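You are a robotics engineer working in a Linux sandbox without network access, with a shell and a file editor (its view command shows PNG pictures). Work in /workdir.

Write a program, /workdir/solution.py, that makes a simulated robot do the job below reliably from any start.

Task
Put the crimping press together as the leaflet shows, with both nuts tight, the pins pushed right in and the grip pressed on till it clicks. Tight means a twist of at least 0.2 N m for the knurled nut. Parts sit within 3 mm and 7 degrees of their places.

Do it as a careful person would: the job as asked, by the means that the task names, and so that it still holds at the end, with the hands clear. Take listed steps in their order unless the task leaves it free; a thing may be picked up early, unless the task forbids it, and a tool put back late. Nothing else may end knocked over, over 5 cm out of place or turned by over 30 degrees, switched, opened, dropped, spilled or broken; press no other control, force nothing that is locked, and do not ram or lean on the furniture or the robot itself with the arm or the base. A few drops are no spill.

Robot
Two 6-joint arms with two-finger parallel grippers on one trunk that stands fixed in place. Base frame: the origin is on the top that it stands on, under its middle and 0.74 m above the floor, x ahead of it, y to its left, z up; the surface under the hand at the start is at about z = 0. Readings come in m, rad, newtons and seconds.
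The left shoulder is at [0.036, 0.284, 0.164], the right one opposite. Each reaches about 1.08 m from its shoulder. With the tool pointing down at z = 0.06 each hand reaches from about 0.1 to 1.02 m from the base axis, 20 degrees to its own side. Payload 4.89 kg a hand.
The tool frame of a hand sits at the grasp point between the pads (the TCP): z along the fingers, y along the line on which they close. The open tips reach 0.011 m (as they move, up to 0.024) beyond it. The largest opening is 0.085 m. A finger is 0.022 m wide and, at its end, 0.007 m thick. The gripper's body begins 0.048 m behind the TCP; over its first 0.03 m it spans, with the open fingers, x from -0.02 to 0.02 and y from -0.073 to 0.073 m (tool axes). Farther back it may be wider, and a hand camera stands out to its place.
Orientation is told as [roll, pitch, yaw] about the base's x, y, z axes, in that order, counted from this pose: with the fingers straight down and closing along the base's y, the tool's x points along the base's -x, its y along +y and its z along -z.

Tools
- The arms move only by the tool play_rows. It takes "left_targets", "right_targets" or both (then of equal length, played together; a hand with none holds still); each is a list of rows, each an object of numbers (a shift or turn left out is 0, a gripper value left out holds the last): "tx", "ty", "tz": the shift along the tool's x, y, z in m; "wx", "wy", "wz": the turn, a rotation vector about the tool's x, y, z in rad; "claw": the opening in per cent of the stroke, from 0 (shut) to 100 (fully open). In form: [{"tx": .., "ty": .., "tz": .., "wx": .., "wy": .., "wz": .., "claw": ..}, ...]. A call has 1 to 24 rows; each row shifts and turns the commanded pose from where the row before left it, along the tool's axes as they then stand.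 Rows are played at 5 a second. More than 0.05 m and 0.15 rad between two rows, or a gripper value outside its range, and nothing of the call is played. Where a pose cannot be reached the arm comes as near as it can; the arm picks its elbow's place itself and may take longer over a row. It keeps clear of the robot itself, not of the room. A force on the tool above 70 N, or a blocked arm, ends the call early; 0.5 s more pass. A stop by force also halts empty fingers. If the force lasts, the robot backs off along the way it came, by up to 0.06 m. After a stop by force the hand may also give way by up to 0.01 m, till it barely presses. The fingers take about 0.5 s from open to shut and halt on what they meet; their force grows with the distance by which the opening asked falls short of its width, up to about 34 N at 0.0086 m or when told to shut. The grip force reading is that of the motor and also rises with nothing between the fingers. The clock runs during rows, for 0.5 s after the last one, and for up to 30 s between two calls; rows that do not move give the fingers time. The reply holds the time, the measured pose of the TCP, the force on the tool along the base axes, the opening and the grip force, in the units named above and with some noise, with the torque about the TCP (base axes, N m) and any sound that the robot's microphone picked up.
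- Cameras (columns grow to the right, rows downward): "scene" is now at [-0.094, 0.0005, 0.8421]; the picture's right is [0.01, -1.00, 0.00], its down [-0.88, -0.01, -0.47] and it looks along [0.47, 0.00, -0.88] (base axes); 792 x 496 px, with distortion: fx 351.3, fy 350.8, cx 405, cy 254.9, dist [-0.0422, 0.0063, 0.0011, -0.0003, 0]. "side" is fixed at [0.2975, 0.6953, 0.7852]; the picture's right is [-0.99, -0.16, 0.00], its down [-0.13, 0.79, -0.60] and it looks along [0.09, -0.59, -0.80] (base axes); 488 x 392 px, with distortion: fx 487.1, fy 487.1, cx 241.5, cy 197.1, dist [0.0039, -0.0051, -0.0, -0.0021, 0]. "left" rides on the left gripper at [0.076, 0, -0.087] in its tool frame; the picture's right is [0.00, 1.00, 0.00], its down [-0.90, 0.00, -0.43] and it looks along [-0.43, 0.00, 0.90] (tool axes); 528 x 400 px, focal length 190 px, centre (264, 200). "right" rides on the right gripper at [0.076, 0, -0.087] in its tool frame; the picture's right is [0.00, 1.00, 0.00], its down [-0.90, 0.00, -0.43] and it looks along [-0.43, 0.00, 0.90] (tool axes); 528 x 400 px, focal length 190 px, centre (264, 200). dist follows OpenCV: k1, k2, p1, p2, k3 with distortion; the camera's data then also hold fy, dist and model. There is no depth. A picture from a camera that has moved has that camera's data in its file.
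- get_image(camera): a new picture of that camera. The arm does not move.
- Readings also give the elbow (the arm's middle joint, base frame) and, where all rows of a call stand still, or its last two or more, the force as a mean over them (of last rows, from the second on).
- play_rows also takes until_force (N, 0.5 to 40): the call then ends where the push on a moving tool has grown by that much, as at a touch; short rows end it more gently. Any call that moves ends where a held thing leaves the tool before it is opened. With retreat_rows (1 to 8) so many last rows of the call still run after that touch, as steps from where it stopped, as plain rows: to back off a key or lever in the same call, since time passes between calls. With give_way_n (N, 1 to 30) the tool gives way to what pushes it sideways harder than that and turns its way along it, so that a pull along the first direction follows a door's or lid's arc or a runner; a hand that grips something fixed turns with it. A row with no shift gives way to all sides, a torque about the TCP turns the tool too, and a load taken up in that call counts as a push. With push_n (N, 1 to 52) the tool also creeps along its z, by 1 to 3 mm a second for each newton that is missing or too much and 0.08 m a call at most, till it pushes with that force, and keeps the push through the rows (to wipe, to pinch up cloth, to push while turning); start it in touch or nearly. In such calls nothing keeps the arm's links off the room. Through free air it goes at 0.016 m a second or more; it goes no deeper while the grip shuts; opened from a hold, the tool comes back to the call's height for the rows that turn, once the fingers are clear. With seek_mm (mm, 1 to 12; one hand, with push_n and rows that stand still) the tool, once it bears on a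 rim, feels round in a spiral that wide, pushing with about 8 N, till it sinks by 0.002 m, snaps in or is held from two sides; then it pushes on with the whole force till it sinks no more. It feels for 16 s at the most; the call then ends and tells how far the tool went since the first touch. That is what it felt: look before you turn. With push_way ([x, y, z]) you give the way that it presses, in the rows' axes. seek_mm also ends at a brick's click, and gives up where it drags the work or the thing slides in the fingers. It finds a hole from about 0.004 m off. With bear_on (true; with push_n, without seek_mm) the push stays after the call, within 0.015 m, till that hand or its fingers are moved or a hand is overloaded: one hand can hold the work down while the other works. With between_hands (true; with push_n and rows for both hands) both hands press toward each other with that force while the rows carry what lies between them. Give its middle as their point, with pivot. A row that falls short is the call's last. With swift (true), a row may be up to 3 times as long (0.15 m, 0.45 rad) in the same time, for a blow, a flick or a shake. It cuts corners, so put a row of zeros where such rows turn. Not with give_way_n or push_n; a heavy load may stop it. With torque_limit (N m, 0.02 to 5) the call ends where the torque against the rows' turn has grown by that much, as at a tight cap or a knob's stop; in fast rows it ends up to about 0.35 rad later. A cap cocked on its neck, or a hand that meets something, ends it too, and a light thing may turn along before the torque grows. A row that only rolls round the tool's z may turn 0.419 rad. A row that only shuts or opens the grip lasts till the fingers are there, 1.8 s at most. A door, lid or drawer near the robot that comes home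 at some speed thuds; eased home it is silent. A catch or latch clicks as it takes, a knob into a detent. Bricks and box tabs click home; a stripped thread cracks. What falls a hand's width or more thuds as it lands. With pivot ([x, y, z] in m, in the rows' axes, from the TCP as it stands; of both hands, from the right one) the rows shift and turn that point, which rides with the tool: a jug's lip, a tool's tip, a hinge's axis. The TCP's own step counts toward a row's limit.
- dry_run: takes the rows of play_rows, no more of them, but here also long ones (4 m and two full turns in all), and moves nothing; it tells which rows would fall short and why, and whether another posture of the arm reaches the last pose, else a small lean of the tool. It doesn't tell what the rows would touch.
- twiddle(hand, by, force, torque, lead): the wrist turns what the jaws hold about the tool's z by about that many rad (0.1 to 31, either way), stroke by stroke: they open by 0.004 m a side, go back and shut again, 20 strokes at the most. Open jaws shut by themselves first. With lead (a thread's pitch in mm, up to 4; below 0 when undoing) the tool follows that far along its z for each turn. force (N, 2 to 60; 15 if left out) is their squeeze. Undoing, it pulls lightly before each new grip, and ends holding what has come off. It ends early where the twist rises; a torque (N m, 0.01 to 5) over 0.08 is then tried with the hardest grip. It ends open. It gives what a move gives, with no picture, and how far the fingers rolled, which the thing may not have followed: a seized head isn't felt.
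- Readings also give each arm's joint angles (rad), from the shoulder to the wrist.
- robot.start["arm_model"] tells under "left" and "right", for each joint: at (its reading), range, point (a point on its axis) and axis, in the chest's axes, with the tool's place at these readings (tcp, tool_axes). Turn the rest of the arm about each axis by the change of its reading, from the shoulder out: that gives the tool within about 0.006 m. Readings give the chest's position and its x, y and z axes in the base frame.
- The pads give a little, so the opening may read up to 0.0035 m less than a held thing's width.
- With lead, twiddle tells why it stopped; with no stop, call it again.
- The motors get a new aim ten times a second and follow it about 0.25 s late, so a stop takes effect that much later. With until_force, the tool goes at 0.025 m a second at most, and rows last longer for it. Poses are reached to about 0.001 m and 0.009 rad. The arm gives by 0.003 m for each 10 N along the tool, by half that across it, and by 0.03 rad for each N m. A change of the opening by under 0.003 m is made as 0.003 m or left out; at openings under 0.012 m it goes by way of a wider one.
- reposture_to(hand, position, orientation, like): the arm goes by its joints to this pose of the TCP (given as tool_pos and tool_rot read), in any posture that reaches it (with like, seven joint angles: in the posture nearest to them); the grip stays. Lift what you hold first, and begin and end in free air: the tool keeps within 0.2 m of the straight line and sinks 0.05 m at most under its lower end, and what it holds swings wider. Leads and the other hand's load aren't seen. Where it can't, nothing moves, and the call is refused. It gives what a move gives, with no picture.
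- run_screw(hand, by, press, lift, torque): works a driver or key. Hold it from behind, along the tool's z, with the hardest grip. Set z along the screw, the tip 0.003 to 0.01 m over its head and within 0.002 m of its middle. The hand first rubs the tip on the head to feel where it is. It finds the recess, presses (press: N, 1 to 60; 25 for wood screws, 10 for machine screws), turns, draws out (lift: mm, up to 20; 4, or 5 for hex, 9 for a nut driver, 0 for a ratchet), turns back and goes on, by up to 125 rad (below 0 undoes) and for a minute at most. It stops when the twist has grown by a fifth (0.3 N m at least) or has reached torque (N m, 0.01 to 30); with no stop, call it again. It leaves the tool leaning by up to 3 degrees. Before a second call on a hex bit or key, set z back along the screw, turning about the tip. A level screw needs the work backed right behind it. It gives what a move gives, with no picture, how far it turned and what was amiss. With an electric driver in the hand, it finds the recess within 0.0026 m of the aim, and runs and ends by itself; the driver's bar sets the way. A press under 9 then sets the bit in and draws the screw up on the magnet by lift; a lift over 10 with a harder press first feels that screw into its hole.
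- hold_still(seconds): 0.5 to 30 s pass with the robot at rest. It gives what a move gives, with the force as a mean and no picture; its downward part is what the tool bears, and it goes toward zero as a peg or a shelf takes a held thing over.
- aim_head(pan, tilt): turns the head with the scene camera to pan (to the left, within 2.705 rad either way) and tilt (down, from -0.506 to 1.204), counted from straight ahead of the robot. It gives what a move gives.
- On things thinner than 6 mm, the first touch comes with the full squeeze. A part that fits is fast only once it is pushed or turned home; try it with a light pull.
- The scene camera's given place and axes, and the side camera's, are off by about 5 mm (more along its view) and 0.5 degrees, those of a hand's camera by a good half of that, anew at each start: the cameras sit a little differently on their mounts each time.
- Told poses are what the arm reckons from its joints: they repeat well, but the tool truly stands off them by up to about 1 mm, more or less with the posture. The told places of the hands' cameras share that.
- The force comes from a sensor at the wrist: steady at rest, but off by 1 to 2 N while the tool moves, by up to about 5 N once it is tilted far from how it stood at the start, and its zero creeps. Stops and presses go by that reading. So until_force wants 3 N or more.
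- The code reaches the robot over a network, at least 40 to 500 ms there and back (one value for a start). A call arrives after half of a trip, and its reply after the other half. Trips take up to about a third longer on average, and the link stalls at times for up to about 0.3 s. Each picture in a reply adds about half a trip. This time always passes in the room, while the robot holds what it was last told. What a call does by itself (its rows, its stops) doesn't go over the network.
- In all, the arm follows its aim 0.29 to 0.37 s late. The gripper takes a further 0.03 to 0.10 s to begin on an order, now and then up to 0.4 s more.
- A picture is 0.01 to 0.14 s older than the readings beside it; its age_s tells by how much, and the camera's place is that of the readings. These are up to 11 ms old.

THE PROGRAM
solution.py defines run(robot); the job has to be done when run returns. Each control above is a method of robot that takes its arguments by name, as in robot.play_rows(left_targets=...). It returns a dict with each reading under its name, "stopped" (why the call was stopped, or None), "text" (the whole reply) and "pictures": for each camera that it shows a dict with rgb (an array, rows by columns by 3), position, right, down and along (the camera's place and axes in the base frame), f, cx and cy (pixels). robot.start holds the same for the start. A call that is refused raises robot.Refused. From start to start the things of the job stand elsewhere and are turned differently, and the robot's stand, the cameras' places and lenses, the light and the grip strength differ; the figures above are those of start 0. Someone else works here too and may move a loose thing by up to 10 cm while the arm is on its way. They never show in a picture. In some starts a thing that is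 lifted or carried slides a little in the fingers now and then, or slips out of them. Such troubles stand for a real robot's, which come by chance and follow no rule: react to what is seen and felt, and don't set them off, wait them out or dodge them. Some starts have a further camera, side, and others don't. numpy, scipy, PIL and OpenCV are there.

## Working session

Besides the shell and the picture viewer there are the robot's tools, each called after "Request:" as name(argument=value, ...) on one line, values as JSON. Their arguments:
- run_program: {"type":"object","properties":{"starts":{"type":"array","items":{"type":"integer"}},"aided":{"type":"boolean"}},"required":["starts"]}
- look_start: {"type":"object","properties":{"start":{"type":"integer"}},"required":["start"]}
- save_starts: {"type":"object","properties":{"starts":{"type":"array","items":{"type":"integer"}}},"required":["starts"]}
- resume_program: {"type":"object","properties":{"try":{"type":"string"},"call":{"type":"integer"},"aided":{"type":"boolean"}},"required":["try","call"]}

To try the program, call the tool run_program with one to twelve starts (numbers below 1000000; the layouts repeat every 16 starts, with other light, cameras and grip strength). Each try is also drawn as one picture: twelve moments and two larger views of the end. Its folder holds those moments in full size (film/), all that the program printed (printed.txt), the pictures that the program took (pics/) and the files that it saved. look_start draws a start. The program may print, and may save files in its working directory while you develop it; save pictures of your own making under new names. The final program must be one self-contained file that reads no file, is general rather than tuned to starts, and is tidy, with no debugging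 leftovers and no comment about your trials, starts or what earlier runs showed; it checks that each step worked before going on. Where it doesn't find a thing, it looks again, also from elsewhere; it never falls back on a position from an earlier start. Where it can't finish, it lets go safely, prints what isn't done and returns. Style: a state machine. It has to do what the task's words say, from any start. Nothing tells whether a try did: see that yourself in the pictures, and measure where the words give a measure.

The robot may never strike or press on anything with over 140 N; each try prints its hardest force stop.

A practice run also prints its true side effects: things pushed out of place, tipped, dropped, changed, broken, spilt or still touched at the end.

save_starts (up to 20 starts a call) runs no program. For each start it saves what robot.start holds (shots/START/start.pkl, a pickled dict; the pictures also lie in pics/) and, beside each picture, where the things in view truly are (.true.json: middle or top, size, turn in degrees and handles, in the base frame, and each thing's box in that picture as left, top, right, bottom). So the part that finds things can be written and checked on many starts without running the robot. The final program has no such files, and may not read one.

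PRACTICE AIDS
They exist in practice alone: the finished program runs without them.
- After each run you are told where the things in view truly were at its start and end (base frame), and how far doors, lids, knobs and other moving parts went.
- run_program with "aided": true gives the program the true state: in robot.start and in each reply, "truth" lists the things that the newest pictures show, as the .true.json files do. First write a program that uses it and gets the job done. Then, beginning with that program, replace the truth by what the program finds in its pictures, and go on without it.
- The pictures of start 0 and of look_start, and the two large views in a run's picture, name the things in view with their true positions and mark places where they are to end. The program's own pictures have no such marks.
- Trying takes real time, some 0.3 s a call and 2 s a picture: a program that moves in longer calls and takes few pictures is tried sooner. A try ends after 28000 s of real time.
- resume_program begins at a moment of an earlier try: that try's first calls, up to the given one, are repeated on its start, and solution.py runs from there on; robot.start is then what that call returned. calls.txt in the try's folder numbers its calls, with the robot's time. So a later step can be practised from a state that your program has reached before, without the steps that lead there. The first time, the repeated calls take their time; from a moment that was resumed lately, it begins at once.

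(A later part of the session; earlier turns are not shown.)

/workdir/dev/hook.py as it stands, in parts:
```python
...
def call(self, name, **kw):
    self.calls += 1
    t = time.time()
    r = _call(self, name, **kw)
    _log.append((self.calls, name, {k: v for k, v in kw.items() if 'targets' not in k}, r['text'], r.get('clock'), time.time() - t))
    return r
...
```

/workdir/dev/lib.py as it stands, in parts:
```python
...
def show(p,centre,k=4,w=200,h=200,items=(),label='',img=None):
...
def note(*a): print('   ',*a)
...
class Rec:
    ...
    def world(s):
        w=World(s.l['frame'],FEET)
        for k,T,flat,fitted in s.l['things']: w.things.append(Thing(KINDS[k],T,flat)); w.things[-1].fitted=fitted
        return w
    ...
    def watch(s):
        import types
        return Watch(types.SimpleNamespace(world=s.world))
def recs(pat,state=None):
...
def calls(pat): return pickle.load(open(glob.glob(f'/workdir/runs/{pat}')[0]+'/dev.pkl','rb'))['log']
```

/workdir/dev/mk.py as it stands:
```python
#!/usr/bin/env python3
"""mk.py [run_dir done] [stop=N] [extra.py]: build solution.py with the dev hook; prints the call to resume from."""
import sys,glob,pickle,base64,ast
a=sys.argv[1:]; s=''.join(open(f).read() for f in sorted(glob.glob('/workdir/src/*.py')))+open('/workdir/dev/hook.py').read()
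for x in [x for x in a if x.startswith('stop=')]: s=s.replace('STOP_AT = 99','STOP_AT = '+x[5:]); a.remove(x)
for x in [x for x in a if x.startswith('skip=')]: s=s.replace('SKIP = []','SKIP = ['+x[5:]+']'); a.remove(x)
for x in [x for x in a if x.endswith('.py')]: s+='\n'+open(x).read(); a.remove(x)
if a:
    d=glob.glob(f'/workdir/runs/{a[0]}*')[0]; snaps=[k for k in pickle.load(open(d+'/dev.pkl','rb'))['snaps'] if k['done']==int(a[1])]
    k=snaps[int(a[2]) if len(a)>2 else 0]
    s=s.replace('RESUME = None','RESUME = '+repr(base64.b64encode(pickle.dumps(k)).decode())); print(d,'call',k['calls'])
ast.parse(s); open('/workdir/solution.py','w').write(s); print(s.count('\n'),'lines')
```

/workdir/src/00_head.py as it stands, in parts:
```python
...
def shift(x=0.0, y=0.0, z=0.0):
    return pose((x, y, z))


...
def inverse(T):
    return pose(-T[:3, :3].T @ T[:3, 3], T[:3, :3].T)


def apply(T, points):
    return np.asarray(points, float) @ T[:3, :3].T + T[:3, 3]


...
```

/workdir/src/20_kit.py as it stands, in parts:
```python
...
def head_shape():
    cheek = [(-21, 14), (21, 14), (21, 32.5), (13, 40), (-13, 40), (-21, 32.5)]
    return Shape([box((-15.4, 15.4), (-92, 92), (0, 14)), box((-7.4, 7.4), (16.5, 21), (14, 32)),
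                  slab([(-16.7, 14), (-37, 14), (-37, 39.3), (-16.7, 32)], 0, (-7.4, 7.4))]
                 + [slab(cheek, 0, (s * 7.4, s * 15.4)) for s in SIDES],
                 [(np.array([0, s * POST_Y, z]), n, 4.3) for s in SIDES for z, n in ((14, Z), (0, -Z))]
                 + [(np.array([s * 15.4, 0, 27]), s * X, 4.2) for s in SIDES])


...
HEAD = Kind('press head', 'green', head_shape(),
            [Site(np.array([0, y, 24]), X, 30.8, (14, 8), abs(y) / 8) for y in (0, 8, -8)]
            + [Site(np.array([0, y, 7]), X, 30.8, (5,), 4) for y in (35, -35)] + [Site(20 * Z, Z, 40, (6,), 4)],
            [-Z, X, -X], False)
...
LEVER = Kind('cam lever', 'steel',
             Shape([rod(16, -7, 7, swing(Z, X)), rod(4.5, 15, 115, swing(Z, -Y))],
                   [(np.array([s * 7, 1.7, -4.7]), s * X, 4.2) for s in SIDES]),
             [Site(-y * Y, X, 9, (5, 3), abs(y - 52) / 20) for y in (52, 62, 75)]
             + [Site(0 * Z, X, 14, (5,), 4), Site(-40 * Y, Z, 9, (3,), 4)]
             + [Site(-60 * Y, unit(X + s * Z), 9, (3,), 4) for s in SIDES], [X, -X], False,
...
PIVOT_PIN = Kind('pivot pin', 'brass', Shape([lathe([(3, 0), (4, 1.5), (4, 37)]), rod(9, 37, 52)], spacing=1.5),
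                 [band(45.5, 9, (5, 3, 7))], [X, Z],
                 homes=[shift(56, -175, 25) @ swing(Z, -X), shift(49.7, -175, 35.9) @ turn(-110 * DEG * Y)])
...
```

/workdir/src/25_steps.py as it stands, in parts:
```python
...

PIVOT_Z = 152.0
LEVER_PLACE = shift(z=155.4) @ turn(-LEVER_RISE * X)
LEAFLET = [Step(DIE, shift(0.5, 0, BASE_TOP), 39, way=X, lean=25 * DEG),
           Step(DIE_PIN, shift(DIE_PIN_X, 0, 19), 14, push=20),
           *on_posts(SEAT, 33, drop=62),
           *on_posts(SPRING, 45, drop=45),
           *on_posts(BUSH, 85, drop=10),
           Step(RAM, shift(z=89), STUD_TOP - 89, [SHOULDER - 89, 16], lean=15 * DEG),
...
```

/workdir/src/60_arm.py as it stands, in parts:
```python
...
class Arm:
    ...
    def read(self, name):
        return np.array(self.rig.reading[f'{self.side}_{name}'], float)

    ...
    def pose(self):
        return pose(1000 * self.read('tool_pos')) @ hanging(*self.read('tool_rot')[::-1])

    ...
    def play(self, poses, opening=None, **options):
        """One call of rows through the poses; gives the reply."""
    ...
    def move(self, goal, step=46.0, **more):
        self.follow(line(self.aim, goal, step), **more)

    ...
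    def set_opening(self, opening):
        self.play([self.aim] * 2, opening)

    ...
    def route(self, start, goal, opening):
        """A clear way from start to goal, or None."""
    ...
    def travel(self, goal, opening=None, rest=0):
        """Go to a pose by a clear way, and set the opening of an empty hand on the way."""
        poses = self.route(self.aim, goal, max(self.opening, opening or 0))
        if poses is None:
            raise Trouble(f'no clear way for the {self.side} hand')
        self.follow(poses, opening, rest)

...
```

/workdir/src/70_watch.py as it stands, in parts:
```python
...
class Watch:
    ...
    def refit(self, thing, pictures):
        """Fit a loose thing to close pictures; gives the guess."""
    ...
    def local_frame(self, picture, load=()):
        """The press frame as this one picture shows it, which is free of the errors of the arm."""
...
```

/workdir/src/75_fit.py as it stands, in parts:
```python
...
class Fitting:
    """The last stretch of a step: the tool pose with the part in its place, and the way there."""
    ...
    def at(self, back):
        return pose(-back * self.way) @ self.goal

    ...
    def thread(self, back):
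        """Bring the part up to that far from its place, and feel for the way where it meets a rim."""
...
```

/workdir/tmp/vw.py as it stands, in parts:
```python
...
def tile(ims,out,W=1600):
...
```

Request:
resume_program(try="007_start5", call=245)

```text
start 5: the program ran to its end; ended at 530 s after 32 calls; force stops 0; side effects: none; picture: runs/011_start5/film.png
truly, at the start (base frame, m): anvil die middle [0.275, 0.205, 0.02], turned -179.0 degrees; die pin middle [0.463, 0.215, 0.057], turned -90.0 degrees; spring seat middle [0.211, 0.008, 0.015], turned 168.0 degrees; return spring middle [0.235, 0.055, 0.029], turned 1.0 degrees; guide bush middle [0.491, 0.168, 0.019], turned 37.0 degrees; spring seat middle [0.423, 0.3, 0.015], turned 160.0 degrees; return spring middle [0.228, 0.135, 0.029], turned 123.0 degrees; guide bush middle [0.389, 0.18, 0.019], turned 42.0 degrees; ram plate middle [0.3, 0.403, 0.017], turned -49.0 degrees; crimping punch middle [0.199, 0.251, 0.025], turned 69.0 degrees; thrust cap middle [0.27, -0.272, 0.025], turned 25.0 degrees; press head middle [0.45, 0.035, 0.029], turned -90.0 degrees; cam lever middle [0.435, -0.196, 0.047], turned -90.0 degrees; pivot pin middle [0.35, -0.14, 0.025], turned -90.0 degrees; knurled nut middle [0.309, -0.097, 0.017], turned 107.0 degrees; knurled nut middle [0.245, -0.17, 0.017], turned 145.0 degrees
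truly, at the end (base frame, m): anvil die middle [0.32, 0.035, 0.044], turned -90.0 degrees; die pin middle [0.294, 0.035, 0.035], turned -77.0 degrees; spring seat middle [0.32, 0.111, 0.039], turned -174.0 degrees; return spring middle [0.319, -0.04, 0.065], turned 37.0 degrees; guide bush middle [0.32, -0.041, 0.094], turned 55.0 degrees; spring seat middle [0.32, -0.041, 0.039], turned 171.0 degrees; return spring middle [0.319, 0.11, 0.065], turned 145.0 degrees; guide bush middle [0.32, 0.111, 0.094], turned 61.0 degrees; ram plate middle [0.32, 0.036, 0.097], turned -90.0 degrees; crimping punch middle [0.319, 0.035, 0.089], turned 126.0 degrees; thrust cap middle [0.32, 0.035, 0.124], turned 11.0 degrees; press head middle [0.32, 0.035, 0.145], turned -90.0 degrees; cam lever middle [0.32, -0.011, 0.173], turned -91.0 degrees; pivot pin middle [0.346, -0.14, 0.027], turned -90.0 degrees; knurled nut middle [0.309, -0.097, 0.017], turned 107.0 degrees; knurled nut middle [0.245, -0.17, 0.017], turned 145.0 degrees
  [245 463s] == cam lever  right cost 3.8 hold 0.0 lean 0->0 short 0.0 [ 436. -197.   45.]
  [248 471s] refit 71 0.25 [-0.6   0.02 -0.36] 0.1
  [251 476s] grip 8.9 9 <[ 0.06 -0.26  0.33] [ 5 -1  2]> [-0.9 -0.2  1.2] 34.1
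  [254 481s] in hand 68 105 0.26 <[0.06 0.48 0.21] [0 0 0]> <[-0.11 -1.99  1.59] [-31   3   3]>
  [254 481s] frame 0.35 [0.2  0.15 0.12] [ 2.48 -0.18 -1.66]
  [256 484s] advance 28 left 28.59 <[ 0.27 -0.54 -0.  ] [ 5  0 -2]> [-0.3 -0.8 -0.2] [ 0.07 -0.01  0.04]
  [257 486s] advance 21 left 21.29 <[ 0.58 -0.43 -0.  ] [ 5  0 -2]> [ 0.  -0.3 -1.3] [-0.02  0.01  0.03]
  [258 487s] advance 4.0 left 4.59 <[ 0.41 -0.32 -0.  ] [ 5  0 -2]> [-0.5  0.6 -1. ] [-0.14 -0.01  0.05]
  [259 489s] advance -5.4 left -0.81 <[-0.28 -0.42  0.  ] [ 5 -2 -4]> [-1.   0.1  1.7] [ 0.08 -0.06  0.07]
  [262 493s] check 2.0 <[ 0.19 -0.71  0.84] [-19   1   0]> [110.16   0.37]
the cam lever is in
  [274 521s] == pivot pin  right cost 3.6 hold 1.4 lean 0->0 short 0.0 [ 351. -141.   25.]
APPROACH: no clear way for the right hand
clock 530.0 real 268 cpu 21
```

```bash
cd /workdir && cat > tmp/v2.py <<'EOF'
exec(open('dev/lib.py').read())
R=recs('011_start5'); ims=[]
for r in R[3:]:
    p=r.picture; F=r.watch.local_frame(p)[0]; c=apply(F,[0,-5,150])
    print(r.name,apply(inverse(F),p.pose[:3,3]))
    ims.append(show(p,c,5,480,400,label=r.name)); ims.append(show(p,c,5,480,400,[(HEAD.shape,F@shift(z=125)),(LEVER.shape,F@LEVER_PLACE)]))
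tile(ims,'tmp/a.png',1920)
for c in calls('011_start5'): print(c[0],c[1],c[4],round(c[5],1),end=' | ')
EOF
python3 tmp/v2.py
```

```text
011s5c264 [120.69   1.97 152.44]
011s5c266 [134.07 -63.05 153.89]
011s5c269 [-174.26   -0.37  154.13]
011s5c272 [-103.53   -0.37  150.1 ]
011s5c274 [-102.59    0.92  160.57]
011s5c277 [  14.39 -284.42  149.07]
246 play_rows 466.9 12.1 | 247 play_rows 470.6 7.6 | 248 get_image None 1.2 | 249 play_rows 471.8 2.5 | 250 play_rows 474.5 4.8 | 251 play_rows 475.9 9.5 | 252 play_rows 477.3 12.0 | 253 play_rows 480.8 11.1 | 254 get_image None 2.0 | 255 play_rows 482.7 6.3 | 256 play_rows 483.9 4.8 | 257 play_rows 485.5 6.5 | 258 play_rows 487.1 14.3 | 259 play_rows 489.4 21.1 | 260 play_rows 490.8 11.3 | 261 play_rows 492.8 5.5 | 262 get_image None 1.8 | 263 play_rows 498.4 13.1 | 264 get_image None 2.1 | 265 play_rows 502.1 16.7 | 266 get_image None 2.9 | 267 play_rows 508.2 14.2 | 268 play_rows 511.0 6.5 | 269 get_image None 1.8 | 270 play_rows 515.5 12.2 | 271 play_rows 519.4 11.5 | 272 get_image None 1.7 | 273 play_rows 521.1 3.6 | 274 get_image None 1.7 | 275 play_rows 526.4 15.3 | 276 play_rows 530.0 9.8 | 277 get_image None 1.3 | 
```

View /workdir/tmp/a.png

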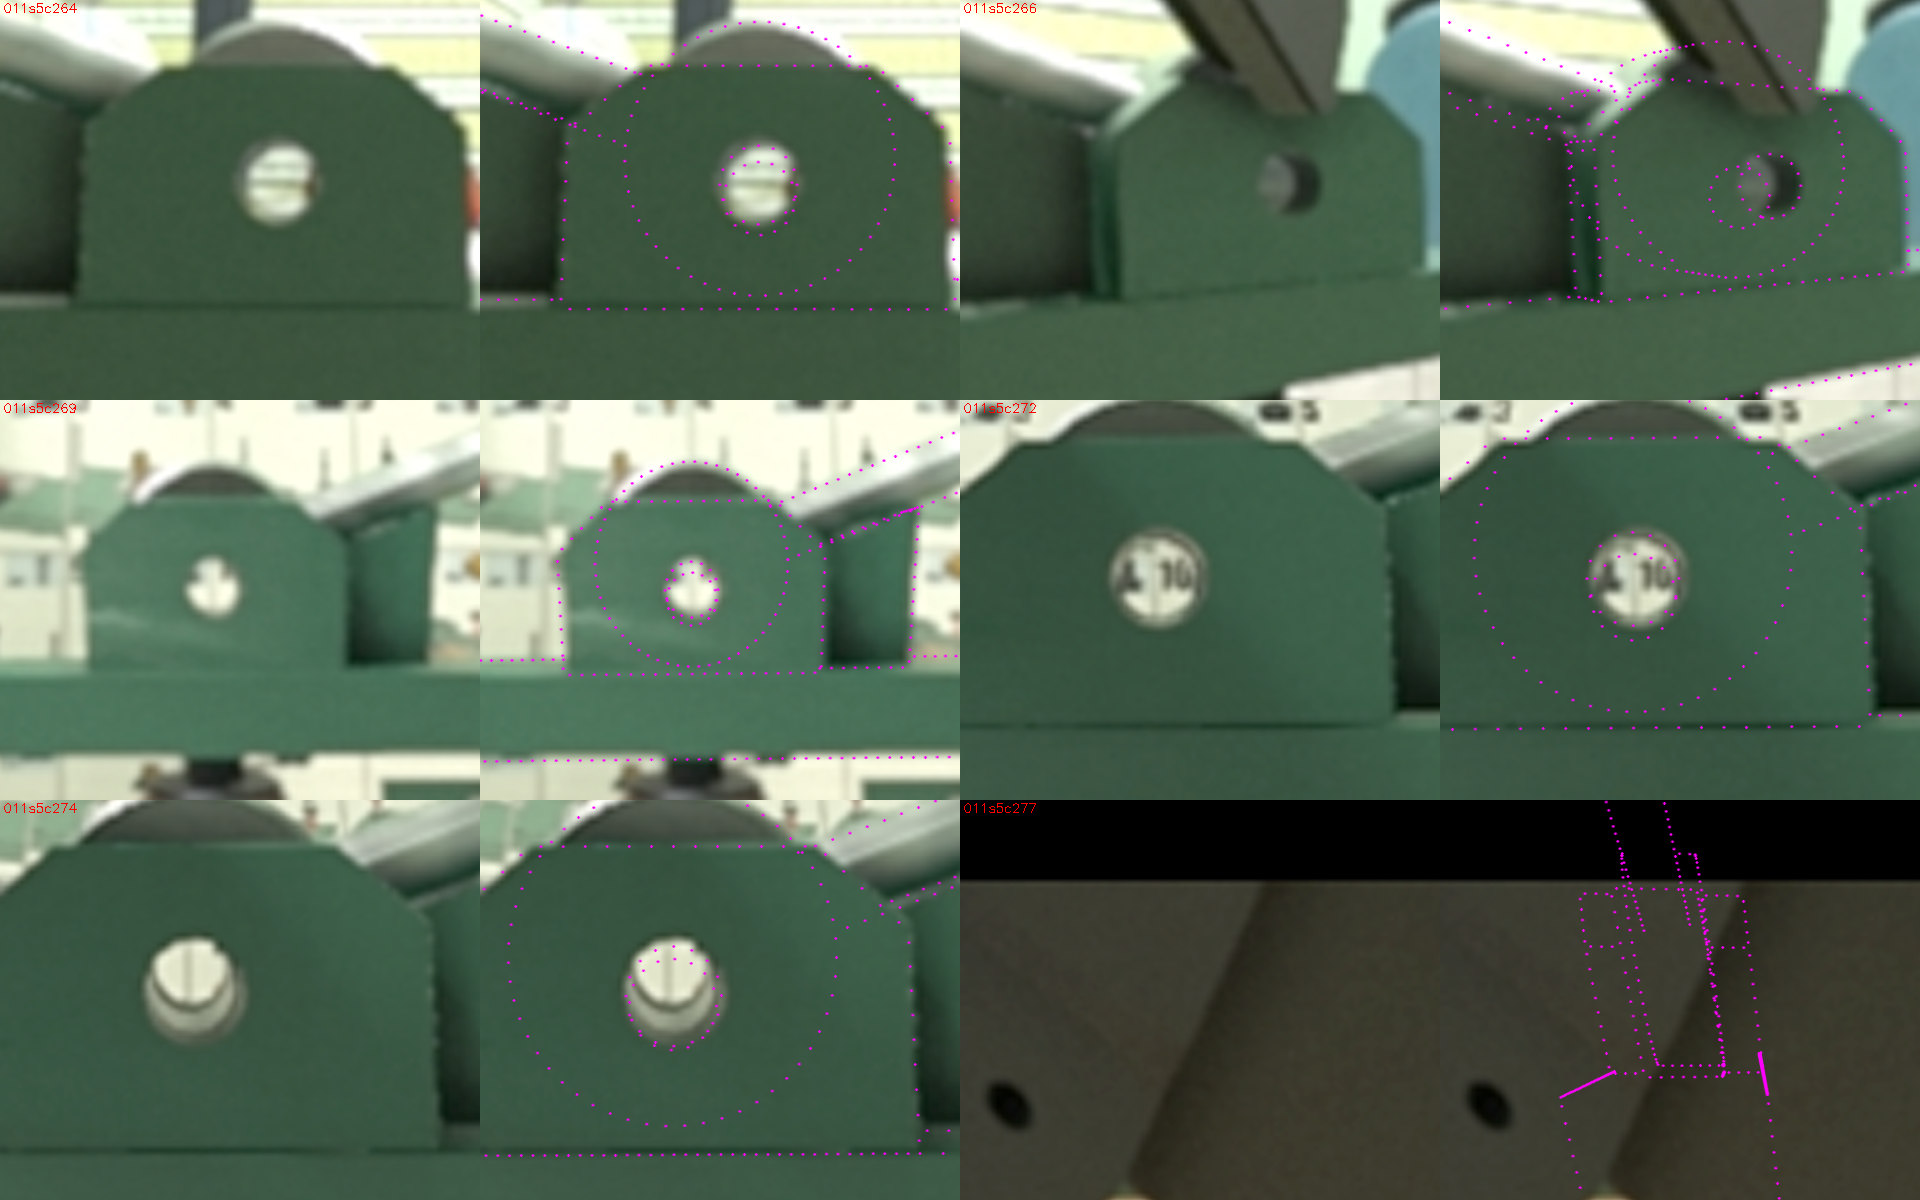

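```bash
cd /workdir && python3 - <<'EOF'
p='src/20_kit.py'; s=open(p).read()
s=s.replace("np.array([s * 7, 1.7, -4.7]), s * X, 4.2","np.array([s * 7, 1.05, -2.85]), s * X, 4.3").replace("np.array([s * 15.4, 0, 27]), s * X, 4.2","np.array([s * 15.4, 0, 27.2]), s * X, 4.5"); open(p,'w').write(s)
p='src/25_steps.py'; s=open(p).read()
s=s.replace("shift(z=155.4)","shift(z=PIVOT_Z + 3)").replace("PIVOT_Z = 152.0","PIVOT_Z = 152.2"); open(p,'w').write(s)
p='src/60_arm.py'; s=open(p).read()
s=s.replace('''        poses = self.route(self.aim, goal, max(self.opening, opening or 0))''','''        if opening and opening < self.opening - 25:
            self.set_opening(opening)
        poses = self.route(self.aim, goal, max(self.opening, opening or 0))'''); open(p,'w').write(s)
p='dev/hook.py'; s=open(p).read()
s=s.replace("r.get('clock')","self.reading['clock']"); open(p,'w').write(s)
EOF
dev/mk.py 011_start5 15 skip=NUT
```

```text
/workdir/runs/011_start5 call 274
1791 lines
```

Request:
resume_program(try="011_start5", call=274)

```text
start 5: the program ran to its end; ended at 565 s after 20 calls; force stops 0; side effects: hp pivot is still touched; picture: runs/012_start5/film.png
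truly, at the start (base frame, m): anvil die middle [0.275, 0.205, 0.02], turned -179.0 degrees; die pin middle [0.463, 0.215, 0.057], turned -90.0 degrees; spring seat middle [0.211, 0.008, 0.015], turned 168.0 degrees; return spring middle [0.235, 0.055, 0.029], turned 1.0 degrees; guide bush middle [0.491, 0.168, 0.019], turned 37.0 degrees; spring seat middle [0.423, 0.3, 0.015], turned 160.0 degrees; return spring middle [0.228, 0.135, 0.029], turned 123.0 degrees; guide bush middle [0.389, 0.18, 0.019], turned 42.0 degrees; ram plate middle [0.3, 0.403, 0.017], turned -49.0 degrees; crimping punch middle [0.199, 0.251, 0.025], turned 69.0 degrees; thrust cap middle [0.27, -0.272, 0.025], turned 25.0 degrees; press head middle [0.45, 0.035, 0.029], turned -90.0 degrees; cam lever middle [0.435, -0.196, 0.047], turned -90.0 degrees; pivot pin middle [0.35, -0.14, 0.025], turned -90.0 degrees; knurled nut middle [0.309, -0.097, 0.017], turned 107.0 degrees; knurled nut middle [0.245, -0.17, 0.017], turned 145.0 degrees
truly, at the end (base frame, m): anvil die middle [0.322, 0.035, 0.045], turned -90.0 degrees; die pin middle [0.295, 0.035, 0.037], turned -77.0 degrees; spring seat middle [0.321, 0.111, 0.04], turned -174.0 degrees; return spring middle [0.321, -0.04, 0.066], turned 37.0 degrees; guide bush middle [0.323, -0.041, 0.096], turned 55.0 degrees; spring seat middle [0.321, -0.041, 0.04], turned 171.0 degrees; return spring middle [0.322, 0.11, 0.066], turned 145.0 degrees; guide bush middle [0.323, 0.111, 0.096], turned 61.0 degrees; ram plate middle [0.323, 0.036, 0.098], turned -90.0 degrees; crimping punch middle [0.323, 0.035, 0.091], turned 126.0 degrees; thrust cap middle [0.324, 0.035, 0.125], turned 11.0 degrees; press head middle [0.326, 0.035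, 0.146], turned -90.0 degrees; cam lever middle [0.326, -0.011, 0.174], turned -92.0 degrees; pivot pin middle [0.32, 0.036, 0.153], turned -90.0 degrees; knurled nut middle [0.309, -0.097, 0.017], turned 107.0 degrees; knurled nut middle [0.245, -0.17, 0.017], turned 145.0 degrees
  [274 521s] == pivot pin  right cost 3.6 hold 1.4 lean 0->0 short 0.0 [ 351. -141.   25.]
  [280 535s] refit 124 0.33 [-5.11  3.8  10.33] 20.3
  [284 544s] grip 18.0 18 <[-0.62  0.33 -0.55] [-2  0  1]> [-0.2 -0.3  0.6] 34.8
  [287 550s] in hand 98 113 0.43 <[-0.04 -0.39 -0.44] [-4  0  0]> <[ 4.5  -0.7   0.61] [-13 -47   1]>
  [287 550s] frame 0.3 [ 0.64 -0.35 -0.25] [ 1.16 -1.33  2.84]
  [289 553s] advance 41 left 40.84 <[-0.13  0.47  0.73] [-1  1 -2]> [-0.6 -0.1  1.3] [ 0.01 -0.13  0.01]
  [290 554s] advance 34 left 34.05 <[-0.2   0.05  1.14] [-1  3 -2]> [-2.9 -0.1 -0.8] [-0.05 -0.15  0.  ]
  [291 556s] advance 4.0 left 23.94 <[-0.24  0.52  1.36] [-2 10 -3]> [ 0.7  0.4 -0.9] [-0.01  0.01  0.04]
  [292 561s] seek clock: 560.7
left_tool_pos: [0.4583, 0.3987, 0.3413]
left_tool_rot: [0.002, -0.002, 0.004]
left_wrist_force: [0.2, -0.8, -0.4]
left_mean force: [0.17, -0.97, -0.21]
left_wrist_torque: [0.1, 0.02, 0.02]
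left_opening: 0.0852
left_grasp_force: 0.1
left_joint angles: [-0.288, -0.278, 0.0, 1.822, 1.546,  <[-0.11  0.55  0.61] [-1 24  0]>
  [293 562s] advance 4.0 left 3.84 <[-0.02 -0.19  0.09] [ 1 -2  2]> [ 0.7 -0.3 -0.4] [0.06 0.05 0.01]
  [294 565s] advance -11.0 left -5.66 <[ 0.31  0.29 -1.76] [ 2 14  0]> [-16.4  -2.8   8.5] [ 0.02  0.29 -0.04]
INSERT: the pivot pin stopped -5.7 mm short of its place
clock 564.9 real 214 cpu 6
```

```bash
cd /workdir; head -3 runs/011_start5/calls.txt; tail -3 runs/011_start5/calls.txt
```

```text
1 6.5 s play_rows
2 8.8 s play_rows
3 8.9 s get_image
275 526.4 s play_rows
276 530.0 s play_rows
277 530.1 s get_image
```

```bash
cd /workdir && python3 - <<'EOF'
exec(open('dev/lib.py').read())
for pat in('007_start5','009_start5','012_start5'):
  for c in calls(pat):
    L=[l for l in c[3].split('\n') if not l.startswith(('left','right','chest','head','clock','stopped in row','fingers r','strokes'))]
    if L and c[1]!='get_image': print(pat,c[0],c[1],c[2],L)
EOF
cat > dev/e8.py <<'EOF'
def brief(r): return [l for l in r['text'].split('\n') if not l.startswith(('left', 'right', 'chest', 'head', 'clock'))]
_put = Fitting.put
def put(self):
    arm = self.arm
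    first, limit, last = (8, 13, -5) if self.step.kind is PIVOT_PIN else (self.step.run - 3, 32, -22)
    self.thread(first)
    f0 = arm.read('wrist_force') * 0
    for back in np.arange(first, last, -0.75 if self.step.kind is PIVOT_PIN else -1.25):
        r = arm.play([self.at(back), self.at(back)])
        F = arm.read('wrist_force')
        note(f'cmd {back:.2f} left {self.left:.2f} push {-F @ self.way:.1f}', F, brief(r))
        if -F @ self.way > limit or 'click' in r['text'] and 0: break
    arm.move(self.at(self.left + 0.5), 1, rest=1)
    note('relaxed', self.left, arm.read('wrist_force'))
Fitting.put = put
EOF
dev/mk.py 011_start5 15 skip=NUT dev/e8.py
```

```text
007_start5 79 play_rows {'push_n': 10.0, 'seek_mm': 4, 'push_way': [-0.0007, -0.0016, 1.0]} ['the left tool went since the first touch: [0.0001, 0.0005, 0.0]']
007_start5 102 play_rows {'push_n': 10.0, 'seek_mm': 4, 'push_way': [-0.0003, 0.0009, 1.0]} ['the left tool went since the first touch: [0.0002, 0.0005, 0.0]']
009_start5 265 twiddle {'hand': 'right', 'by': 31.0, 'force': 15, 'torque': 0.4, 'lead': 1.25} ['stopped: the twist at the wrist rose to the torque asked for']
009_start5 288 twiddle {'hand': 'right', 'by': 31.0, 'force': 15, 'torque': 0.4, 'lead': 1.25} ['stopped: the twist at the wrist rose to the torque asked for']
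012_start5 292 play_rows {'push_n': 10.0, 'seek_mm': 4, 'push_way': [-0.9829, -0.0065, -0.1839]} ['the right tool went since the first touch: [0.0111, 0.0001, 0.0005]']
/workdir/runs/011_start5 call 274
1807 lines
```

Request:
resume_program(try="011_start5", call=274)

```text
start 5: the program ran to its end; ended at 650 s after 83 calls; force stops 0; side effects: none; picture: runs/013_start5/film.png
truly, at the start (base frame, m): anvil die middle [0.275, 0.205, 0.02], turned -179.0 degrees; die pin middle [0.463, 0.215, 0.057], turned -90.0 degrees; spring seat middle [0.211, 0.008, 0.015], turned 168.0 degrees; return spring middle [0.235, 0.055, 0.029], turned 1.0 degrees; guide bush middle [0.491, 0.168, 0.019], turned 37.0 degrees; spring seat middle [0.423, 0.3, 0.015], turned 160.0 degrees; return spring middle [0.228, 0.135, 0.029], turned 123.0 degrees; guide bush middle [0.389, 0.18, 0.019], turned 42.0 degrees; ram plate middle [0.3, 0.403, 0.017], turned -49.0 degrees; crimping punch middle [0.199, 0.251, 0.025], turned 69.0 degrees; thrust cap middle [0.27, -0.272, 0.025], turned 25.0 degrees; press head middle [0.45, 0.035, 0.029], turned -90.0 degrees; cam lever middle [0.435, -0.196, 0.047], turned -90.0 degrees; pivot pin middle [0.35, -0.14, 0.025], turned -90.0 degrees; knurled nut middle [0.309, -0.097, 0.017], turned 107.0 degrees; knurled nut middle [0.245, -0.17, 0.017], turned 145.0 degrees
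truly, at the end (base frame, m): anvil die middle [0.32, 0.036, 0.044], turned -90.0 degrees; die pin middle [0.294, 0.036, 0.035], turned -77.0 degrees; spring seat middle [0.32, 0.112, 0.039], turned -174.0 degrees; return spring middle [0.319, -0.04, 0.065], turned 37.0 degrees; guide bush middle [0.32, -0.04, 0.094], turned 55.0 degrees; spring seat middle [0.32, -0.04, 0.039], turned 171.0 degrees; return spring middle [0.319, 0.111, 0.065], turned 145.0 degrees; guide bush middle [0.32, 0.112, 0.094], turned 61.0 degrees; ram plate middle [0.32, 0.036, 0.097], turned -90.0 degrees; crimping punch middle [0.32, 0.036, 0.089], turned 126.0 degrees; thrust cap middle [0.32, 0.036, 0.124], turned 11.0 degrees; press head middle [0.321, 0.036, 0.145], turned -90.0 degrees; cam lever middle [0.321, -0.01, 0.173], turned -92.0 degrees; pivot pin middle [0.315, 0.037, 0.152], turned -90.0 degrees; knurled nut middle [0.309, -0.096, 0.017], turned 107.0 degrees; knurled nut middle [0.245, -0.169, 0.017], turned 145.0 degrees
230.   21.]
  [315 591s] refit 98 0.61 [ 0.29  0.62 -0.27] 0.5
  [318 596s] grip 18.0 17.0 <[-0.05  0.44  0.52] [-5 -7 -5]> [-0.3  0.2  0.9] 35.4
  [321 601s] in hand 158 180 0.75 <[-0.12  0.02  0.59] [0 0 0]> <[-2.61 -0.01 -1.09] [ -5 -22  -2]>
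  [321 601s] frame 0.31 [0.68 0.56 0.55] [-0.94  3.31  2.13]
  [323 604s] advance 20 left 19.52 <[ 0.01 -0.13  0.04] [-2  4  0]> [ 0.2 -0.8  1.3] [0.12 0.03 0.  ]
  [324 606s] advance 13 left 12.86 <[-0.07  0.15 -0.37] [-2  4  0]> [-0.4 -1.7 -0.2] [ 0.22 -0.06  0.03]
  [325 607s] cmd 13.00 left 12.86 push 1.4 [-0.1 -1.6 -0.3] []
  [326 608s] cmd 11.75 left 11.83 push 2.0 [-0.1 -2.   0.3] []
  [327 609s] cmd 10.50 left 10.63 push 0.7 [-0.1 -0.7  0. ] []
  [328 610s] cmd 9.25 left 9.71 push 1.2 [-0.2 -1.2  0.3] []
  [329 612s] cmd 8.00 left 8.46 push 1.2 [ 0.1 -1.4 -0.3] []
  [330 613s] cmd 6.75 left 6.52 push 0.7 [ 0.3 -0.6  0.5] []
  [331 614s] cmd 5.50 left 5.60 push 0.5 [ 0.4 -0.4  0.4] []
  [332 615s] cmd 4.25 left 4.54 push 1.2 [ 0.4 -1.2  0.2] []
  [333 616s] cmd 3.00 left 3.37 push 1.4 [ 0.  -1.5  0. ] []
  [334 618s] cmd 1.75 left 2.17 push 0.6 [-0.2 -0.8 -0.3] []
  [335 619s] cmd 0.50 left 1.06 push 0.9 [ 0.1 -0.8  0.4] []
  [336 620s] cmd -0.75 left 0.30 push 0.3 [ 0.4 -0.2  0.3] []
  [337 621s] cmd -2.00 left -1.61 push 0.5 [ 0.2 -0.4  0.5] []
  [338 622s] cmd -3.25 left -3.15 push 0.9 [-0.4 -1.1 -0.5] []
  [339 624s] cmd -4.50 left -3.81 push 0.6 [-0.2 -0.7 -0.2] []
  [340 625s] cmd -5.75 left -5.07 push 0.3 [-0.4 -0.3  0.1] []
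  [341 626s] cmd -7.00 left -5.97 push 3.7 [-0.7 -3.7  0.8] []
  [342 627s] cmd -8.25 left -6.25 push 7.0 [ 0.3 -6.6  2.3] []
  [343 628s] cmd -9.50 left -6.44 push 12.2 [  0.4 -11.1   5.3] []
  [344 630s] cmd -10.75 left -6.53 push 16.4 [  0.1 -15.2   6.1] []
  [345 631s] cmd -12.00 left -7.42 push 17.1 [ -0.2 -15.7   6.9] ['heard: snap']
  [346 632s] cmd -13.25 left -7.60 push 21.4 [ -0.1 -19.5   9.1] []
  [347 633s] cmd -14.50 left -8.14 push 24.3 [  0.5 -22.2  10.1] []
  [348 635s] cmd -15.75 left -8.54 push 24.4 [ -0.2 -22.5   9.4] []
  [349 636s] cmd -17.00 left -10.32 push 24.0 [  0.3 -21.8  10.2] []
  [350 637s] cmd -18.25 left -11.87 push 24.6 [  0.2 -22.4  10.3] []
  [351 638s] cmd -19.50 left -11.96 push 24.2 [  0.5 -21.9  10.5] []
  [352 639s] cmd -20.75 left -13.80 push 24.5 [  0.6 -22.4  10.2] []
  [353 642s] relaxed -13.10605331322344 [ 0.1 -0.3 -1.7]
  [356 646s] check -3.0 <[-0.2  -0.1  -4.62] [-2 -1  0]> [124.2    0.72]
the grip is in
clock 649.5 real 476 cpu 12
```

```bash
cd /workdir; cut -c1-190 runs/013_start5/printed.txt | grep -v "^left_\|^right_"
```

```text
  [274 521s] == pivot pin  right cost 3.6 hold 1.4 lean 0->0 short 0.0 [ 351. -141.   25.]
  [280 535s] refit 136 0.36 [-5.55  0.51 13.07] 22.4
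  [284 544s] grip 18.0 18 <[ 0.61 -0.05 -0.41] [-1  3 -2]> [-0.4 -0.9  0.3] 34.6
  [287 551s] in hand 108 111 0.52 <[0.07 0.02 0.21] [ 0 -1  0]> <[1.3  0.01 0.72] [  0 -11   0]>
  [287 551s] frame 0.26 [ 0.34  0.07 -0.2 ] [-3.1  -1.33  2.85]
  [289 554s] advance 41 left 41.16 <[-0.01 -0.66  0.07] [-2  4  0]> [-0.5  0.3  0.3] [-0.06 -0.07  0.02]
  [290 556s] advance 34 left 34.36 <[-0.09 -0.38  0.47] [-2  4  0]> [-1.2 -0.7 -0.2] [ 0.08 -0.14  0.01]
  [291 558s] advance 8 left 7.76 <[-0.01 -0.16  0.03] [-2  4  0]> [-0.9  0.3  1.5] [ 0.02 -0.09  0.03]
  [292 559s] cmd 8.00 left 7.76 push 0.3 [-0.3  0.   1.3] []
  [293 560s] cmd 7.25 left 7.06 push 0.7 [-0.7  0.4  1.2] []
  [294 562s] cmd 6.50 left 6.26 push 1.4 [-1.4 -0.3  1.6] []
  [295 563s] cmd 5.75 left 6.26 push 1.0 [-1.  -0.2  1.5] []
  [296 564s] cmd 5.00 left 4.86 push -0.0 [0. 0. 1.] []
  [297 565s] cmd 4.25 left 4.06 push 0.1 [-0.1 -0.4  0.9] []
  [298 566s] cmd 3.50 left 4.06 push -0.4 [ 0.4 -1.1  1.1] []
  [299 568s] cmd 2.75 left 2.76 push 0.1 [-0.1  0.   1.1] []
  [300 569s] cmd 2.00 left 1.96 push 0.4 [-0.4 -0.4  1.4] []
  [301 570s] cmd 1.25 left 1.96 push -0.2 [ 0.2 -0.4  1.5] []
  [302 571s] cmd 0.50 left 1.06 push 0.4 [-0.4 -1.3  1.1] []
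  [303 572s] cmd -0.25 left 0.06 push 0.9 [-0.9 -0.4  0.6] []
  [304 574s] cmd -1.00 left -0.04 push 2.8 [-2.8 -1.   0.9] []
  [305 575s] cmd -1.75 left -0.04 push 2.7 [-2.7 -1.4  1.5] []
  [306 576s] cmd -2.50 left -0.24 push 6.1 [-6.1  0.1  1.9] []
  [307 577s] cmd -3.25 left -0.24 push 6.0 [-6.  -0.2  2.2] []
  [308 578s] cmd -4.00 left -0.34 push 8.8 [-8.8 -0.4  2.7] []
  [309 580s] cmd -4.75 left -0.44 push 12.2 [-12.2  -1.7   5.7] []
  [310 582s] relaxed -0.037444570959836436 [-1.5 -1.1  3.2]
  [313 585s] check 1.0 <[1.   0.11 1.16] [-1  8  0]> [56.97  0.46]
the pivot pin is in
  [313 585s] == grip  right cost 4.7 hold 0.6 lean 8->10 short 0.0 [ 387. -230.   21.]
  [315 591s] refit 98 0.61 [ 0.29  0.62 -0.27] 0.5
  [318 596s] grip 18.0 17.0 <[-0.05  0.44  0.52] [-5 -7 -5]> [-0.3  0.2  0.9] 35.4
  [321 601s] in hand 158 180 0.75 <[-0.12  0.02  0.59] [0 0 0]> <[-2.61 -0.01 -1.09] [ -5 -22  -2]>
  [321 601s] frame 0.31 [0.68 0.56 0.55] [-0.94  3.31  2.13]
  [323 604s] advance 20 left 19.52 <[ 0.01 -0.13  0.04] [-2  4  0]> [ 0.2 -0.8  1.3] [0.12 0.03 0.  ]
  [324 606s] advance 13 left 12.86 <[-0.07  0.15 -0.37] [-2  4  0]> [-0.4 -1.7 -0.2] [ 0.22 -0.06  0.03]
  [325 607s] cmd 13.00 left 12.86 push 1.4 [-0.1 -1.6 -0.3] []
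  [326 608s] cmd 11.75 left 11.83 push 2.0 [-0.1 -2.   0.3] []
  [327 609s] cmd 10.50 left 10.63 push 0.7 [-0.1 -0.7  0. ] []
  [328 610s] cmd 9.25 left 9.71 push 1.2 [-0.2 -1.2  0.3] []
  [329 612s] cmd 8.00 left 8.46 push 1.2 [ 0.1 -1.4 -0.3] []
  [330 613s] cmd 6.75 left 6.52 push 0.7 [ 0.3 -0.6  0.5] []
  [331 614s] cmd 5.50 left 5.60 push 0.5 [ 0.4 -0.4  0.4] []
  [332 615s] cmd 4.25 left 4.54 push 1.2 [ 0.4 -1.2  0.2] []
  [333 616s] cmd 3.00 left 3.37 push 1.4 [ 0.  -1.5  0. ] []
  [334 618s] cmd 1.75 left 2.17 push 0.6 [-0.2 -0.8 -0.3] []
  [335 619s] cmd 0.50 left 1.06 push 0.9 [ 0.1 -0.8  0.4] []
  [336 620s] cmd -0.75 left 0.30 push 0.3 [ 0.4 -0.2  0.3] []
  [337 621s] cmd -2.00 left -1.61 push 0.5 [ 0.2 -0.4  0.5] []
  [338 622s] cmd -3.25 left -3.15 push 0.9 [-0.4 -1.1 -0.5] []
  [339 624s] cmd -4.50 left -3.81 push 0.6 [-0.2 -0.7 -0.2] []
  [340 625s] cmd -5.75 left -5.07 push 0.3 [-0.4 -0.3  0.1] []
  [341 626s] cmd -7.00 left -5.97 push 3.7 [-0.7 -3.7  0.8] []
  [342 627s] cmd -8.25 left -6.25 push 7.0 [ 0.3 -6.6  2.3] []
  [343 628s] cmd -9.50 left -6.44 push 12.2 [  0.4 -11.1   5.3] []
  [344 630s] cmd -10.75 left -6.53 push 16.4 [  0.1 -15.2   6.1] []
  [345 631s] cmd -12.00 left -7.42 push 17.1 [ -0.2 -15.7   6.9] ['heard: snap']
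  [346 632s] cmd -13.25 left -7.60 push 21.4 [ -0.1 -19.5   9.1] []
  [347 633s] cmd -14.50 left -8.14 push 24.3 [  0.5 -22.2  10.1] []
  [348 635s] cmd -15.75 left -8.54 push 24.4 [ -0.2 -22.5   9.4] []
  [349 636s] cmd -17.00 left -10.32 push 24.0 [  0.3 -21.8  10.2] []
  [350 637s] cmd -18.25 left -11.87 push 24.6 [  0.2 -22.4  10.3] []
  [351 638s] cmd -19.50 left -11.96 push 24.2 [  0.5 -21.9  10.5] []
  [352 639s] cmd -20.75 left -13.80 push 24.5 [  0.6 -22.4  10.2] []
  [353 642s] relaxed -13.10605331322344 [ 0.1 -0.3 -1.7]
  [356 646s] check -3.0 <[-0.2  -0.1  -4.62] [-2 -1  0]> [124.2    0.72]
the grip is in
clock 649.5 real 476 cpu 12
```

```bash
cd /workdir && cat > tmp/v2.py <<'EOF'
exec(open('dev/lib.py').read())
R=recs('013_start5'); ims=[]
PP=LEAFLET[15].place
for r in R[2:]:
    if r.state=='approach': continue
    p=r.picture; F=r.watch.local_frame(p)[0]; c=apply(F,[-10,0,152])
    print(r.name,r.state,apply(inverse(F),p.pose[:3,3]))
    if r.done==15 and r.state=='align': T=p.tool@r.held[1]; c=apply(T,[0,0,26]); items=[(PIVOT_PIN.shape,T)]
    else: items=[(HEAD.shape,F@shift(z=125)),(PIVOT_PIN.shape,F@PP)]
    ims.append(show(p,c,6,480,400,label=r.name)); ims.append(show(p,c,6,480,400,items))
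r=R[1]; p=r.picture; th=[t for t in R[2].world.things]
for r in R[:2]:
    g=r.watch.refit([t for t in r.world.things if t.kind is PIVOT_PIN][0],[x.picture for x in R[:2]]); c=apply(g.pose,[0,0,26]); p=r.picture
    ims.append(show(p,c,6,480,400,label=r.name)); ims.append(show(p,c,6,480,400,[(PIVOT_PIN.shape,g.pose)]))
tile(ims,'tmp/a.png',1920)
EOF
python3 tmp/v2.py
```

```text
013s5c287 align [-128.65   -0.46  281.57]
013s5c313 check [-78.34  -2.27 319.88]
013s5c321 align [  -1.36 -180.5   326.19]
013s5c356 check [   0.48 -138.27  357.76]
```

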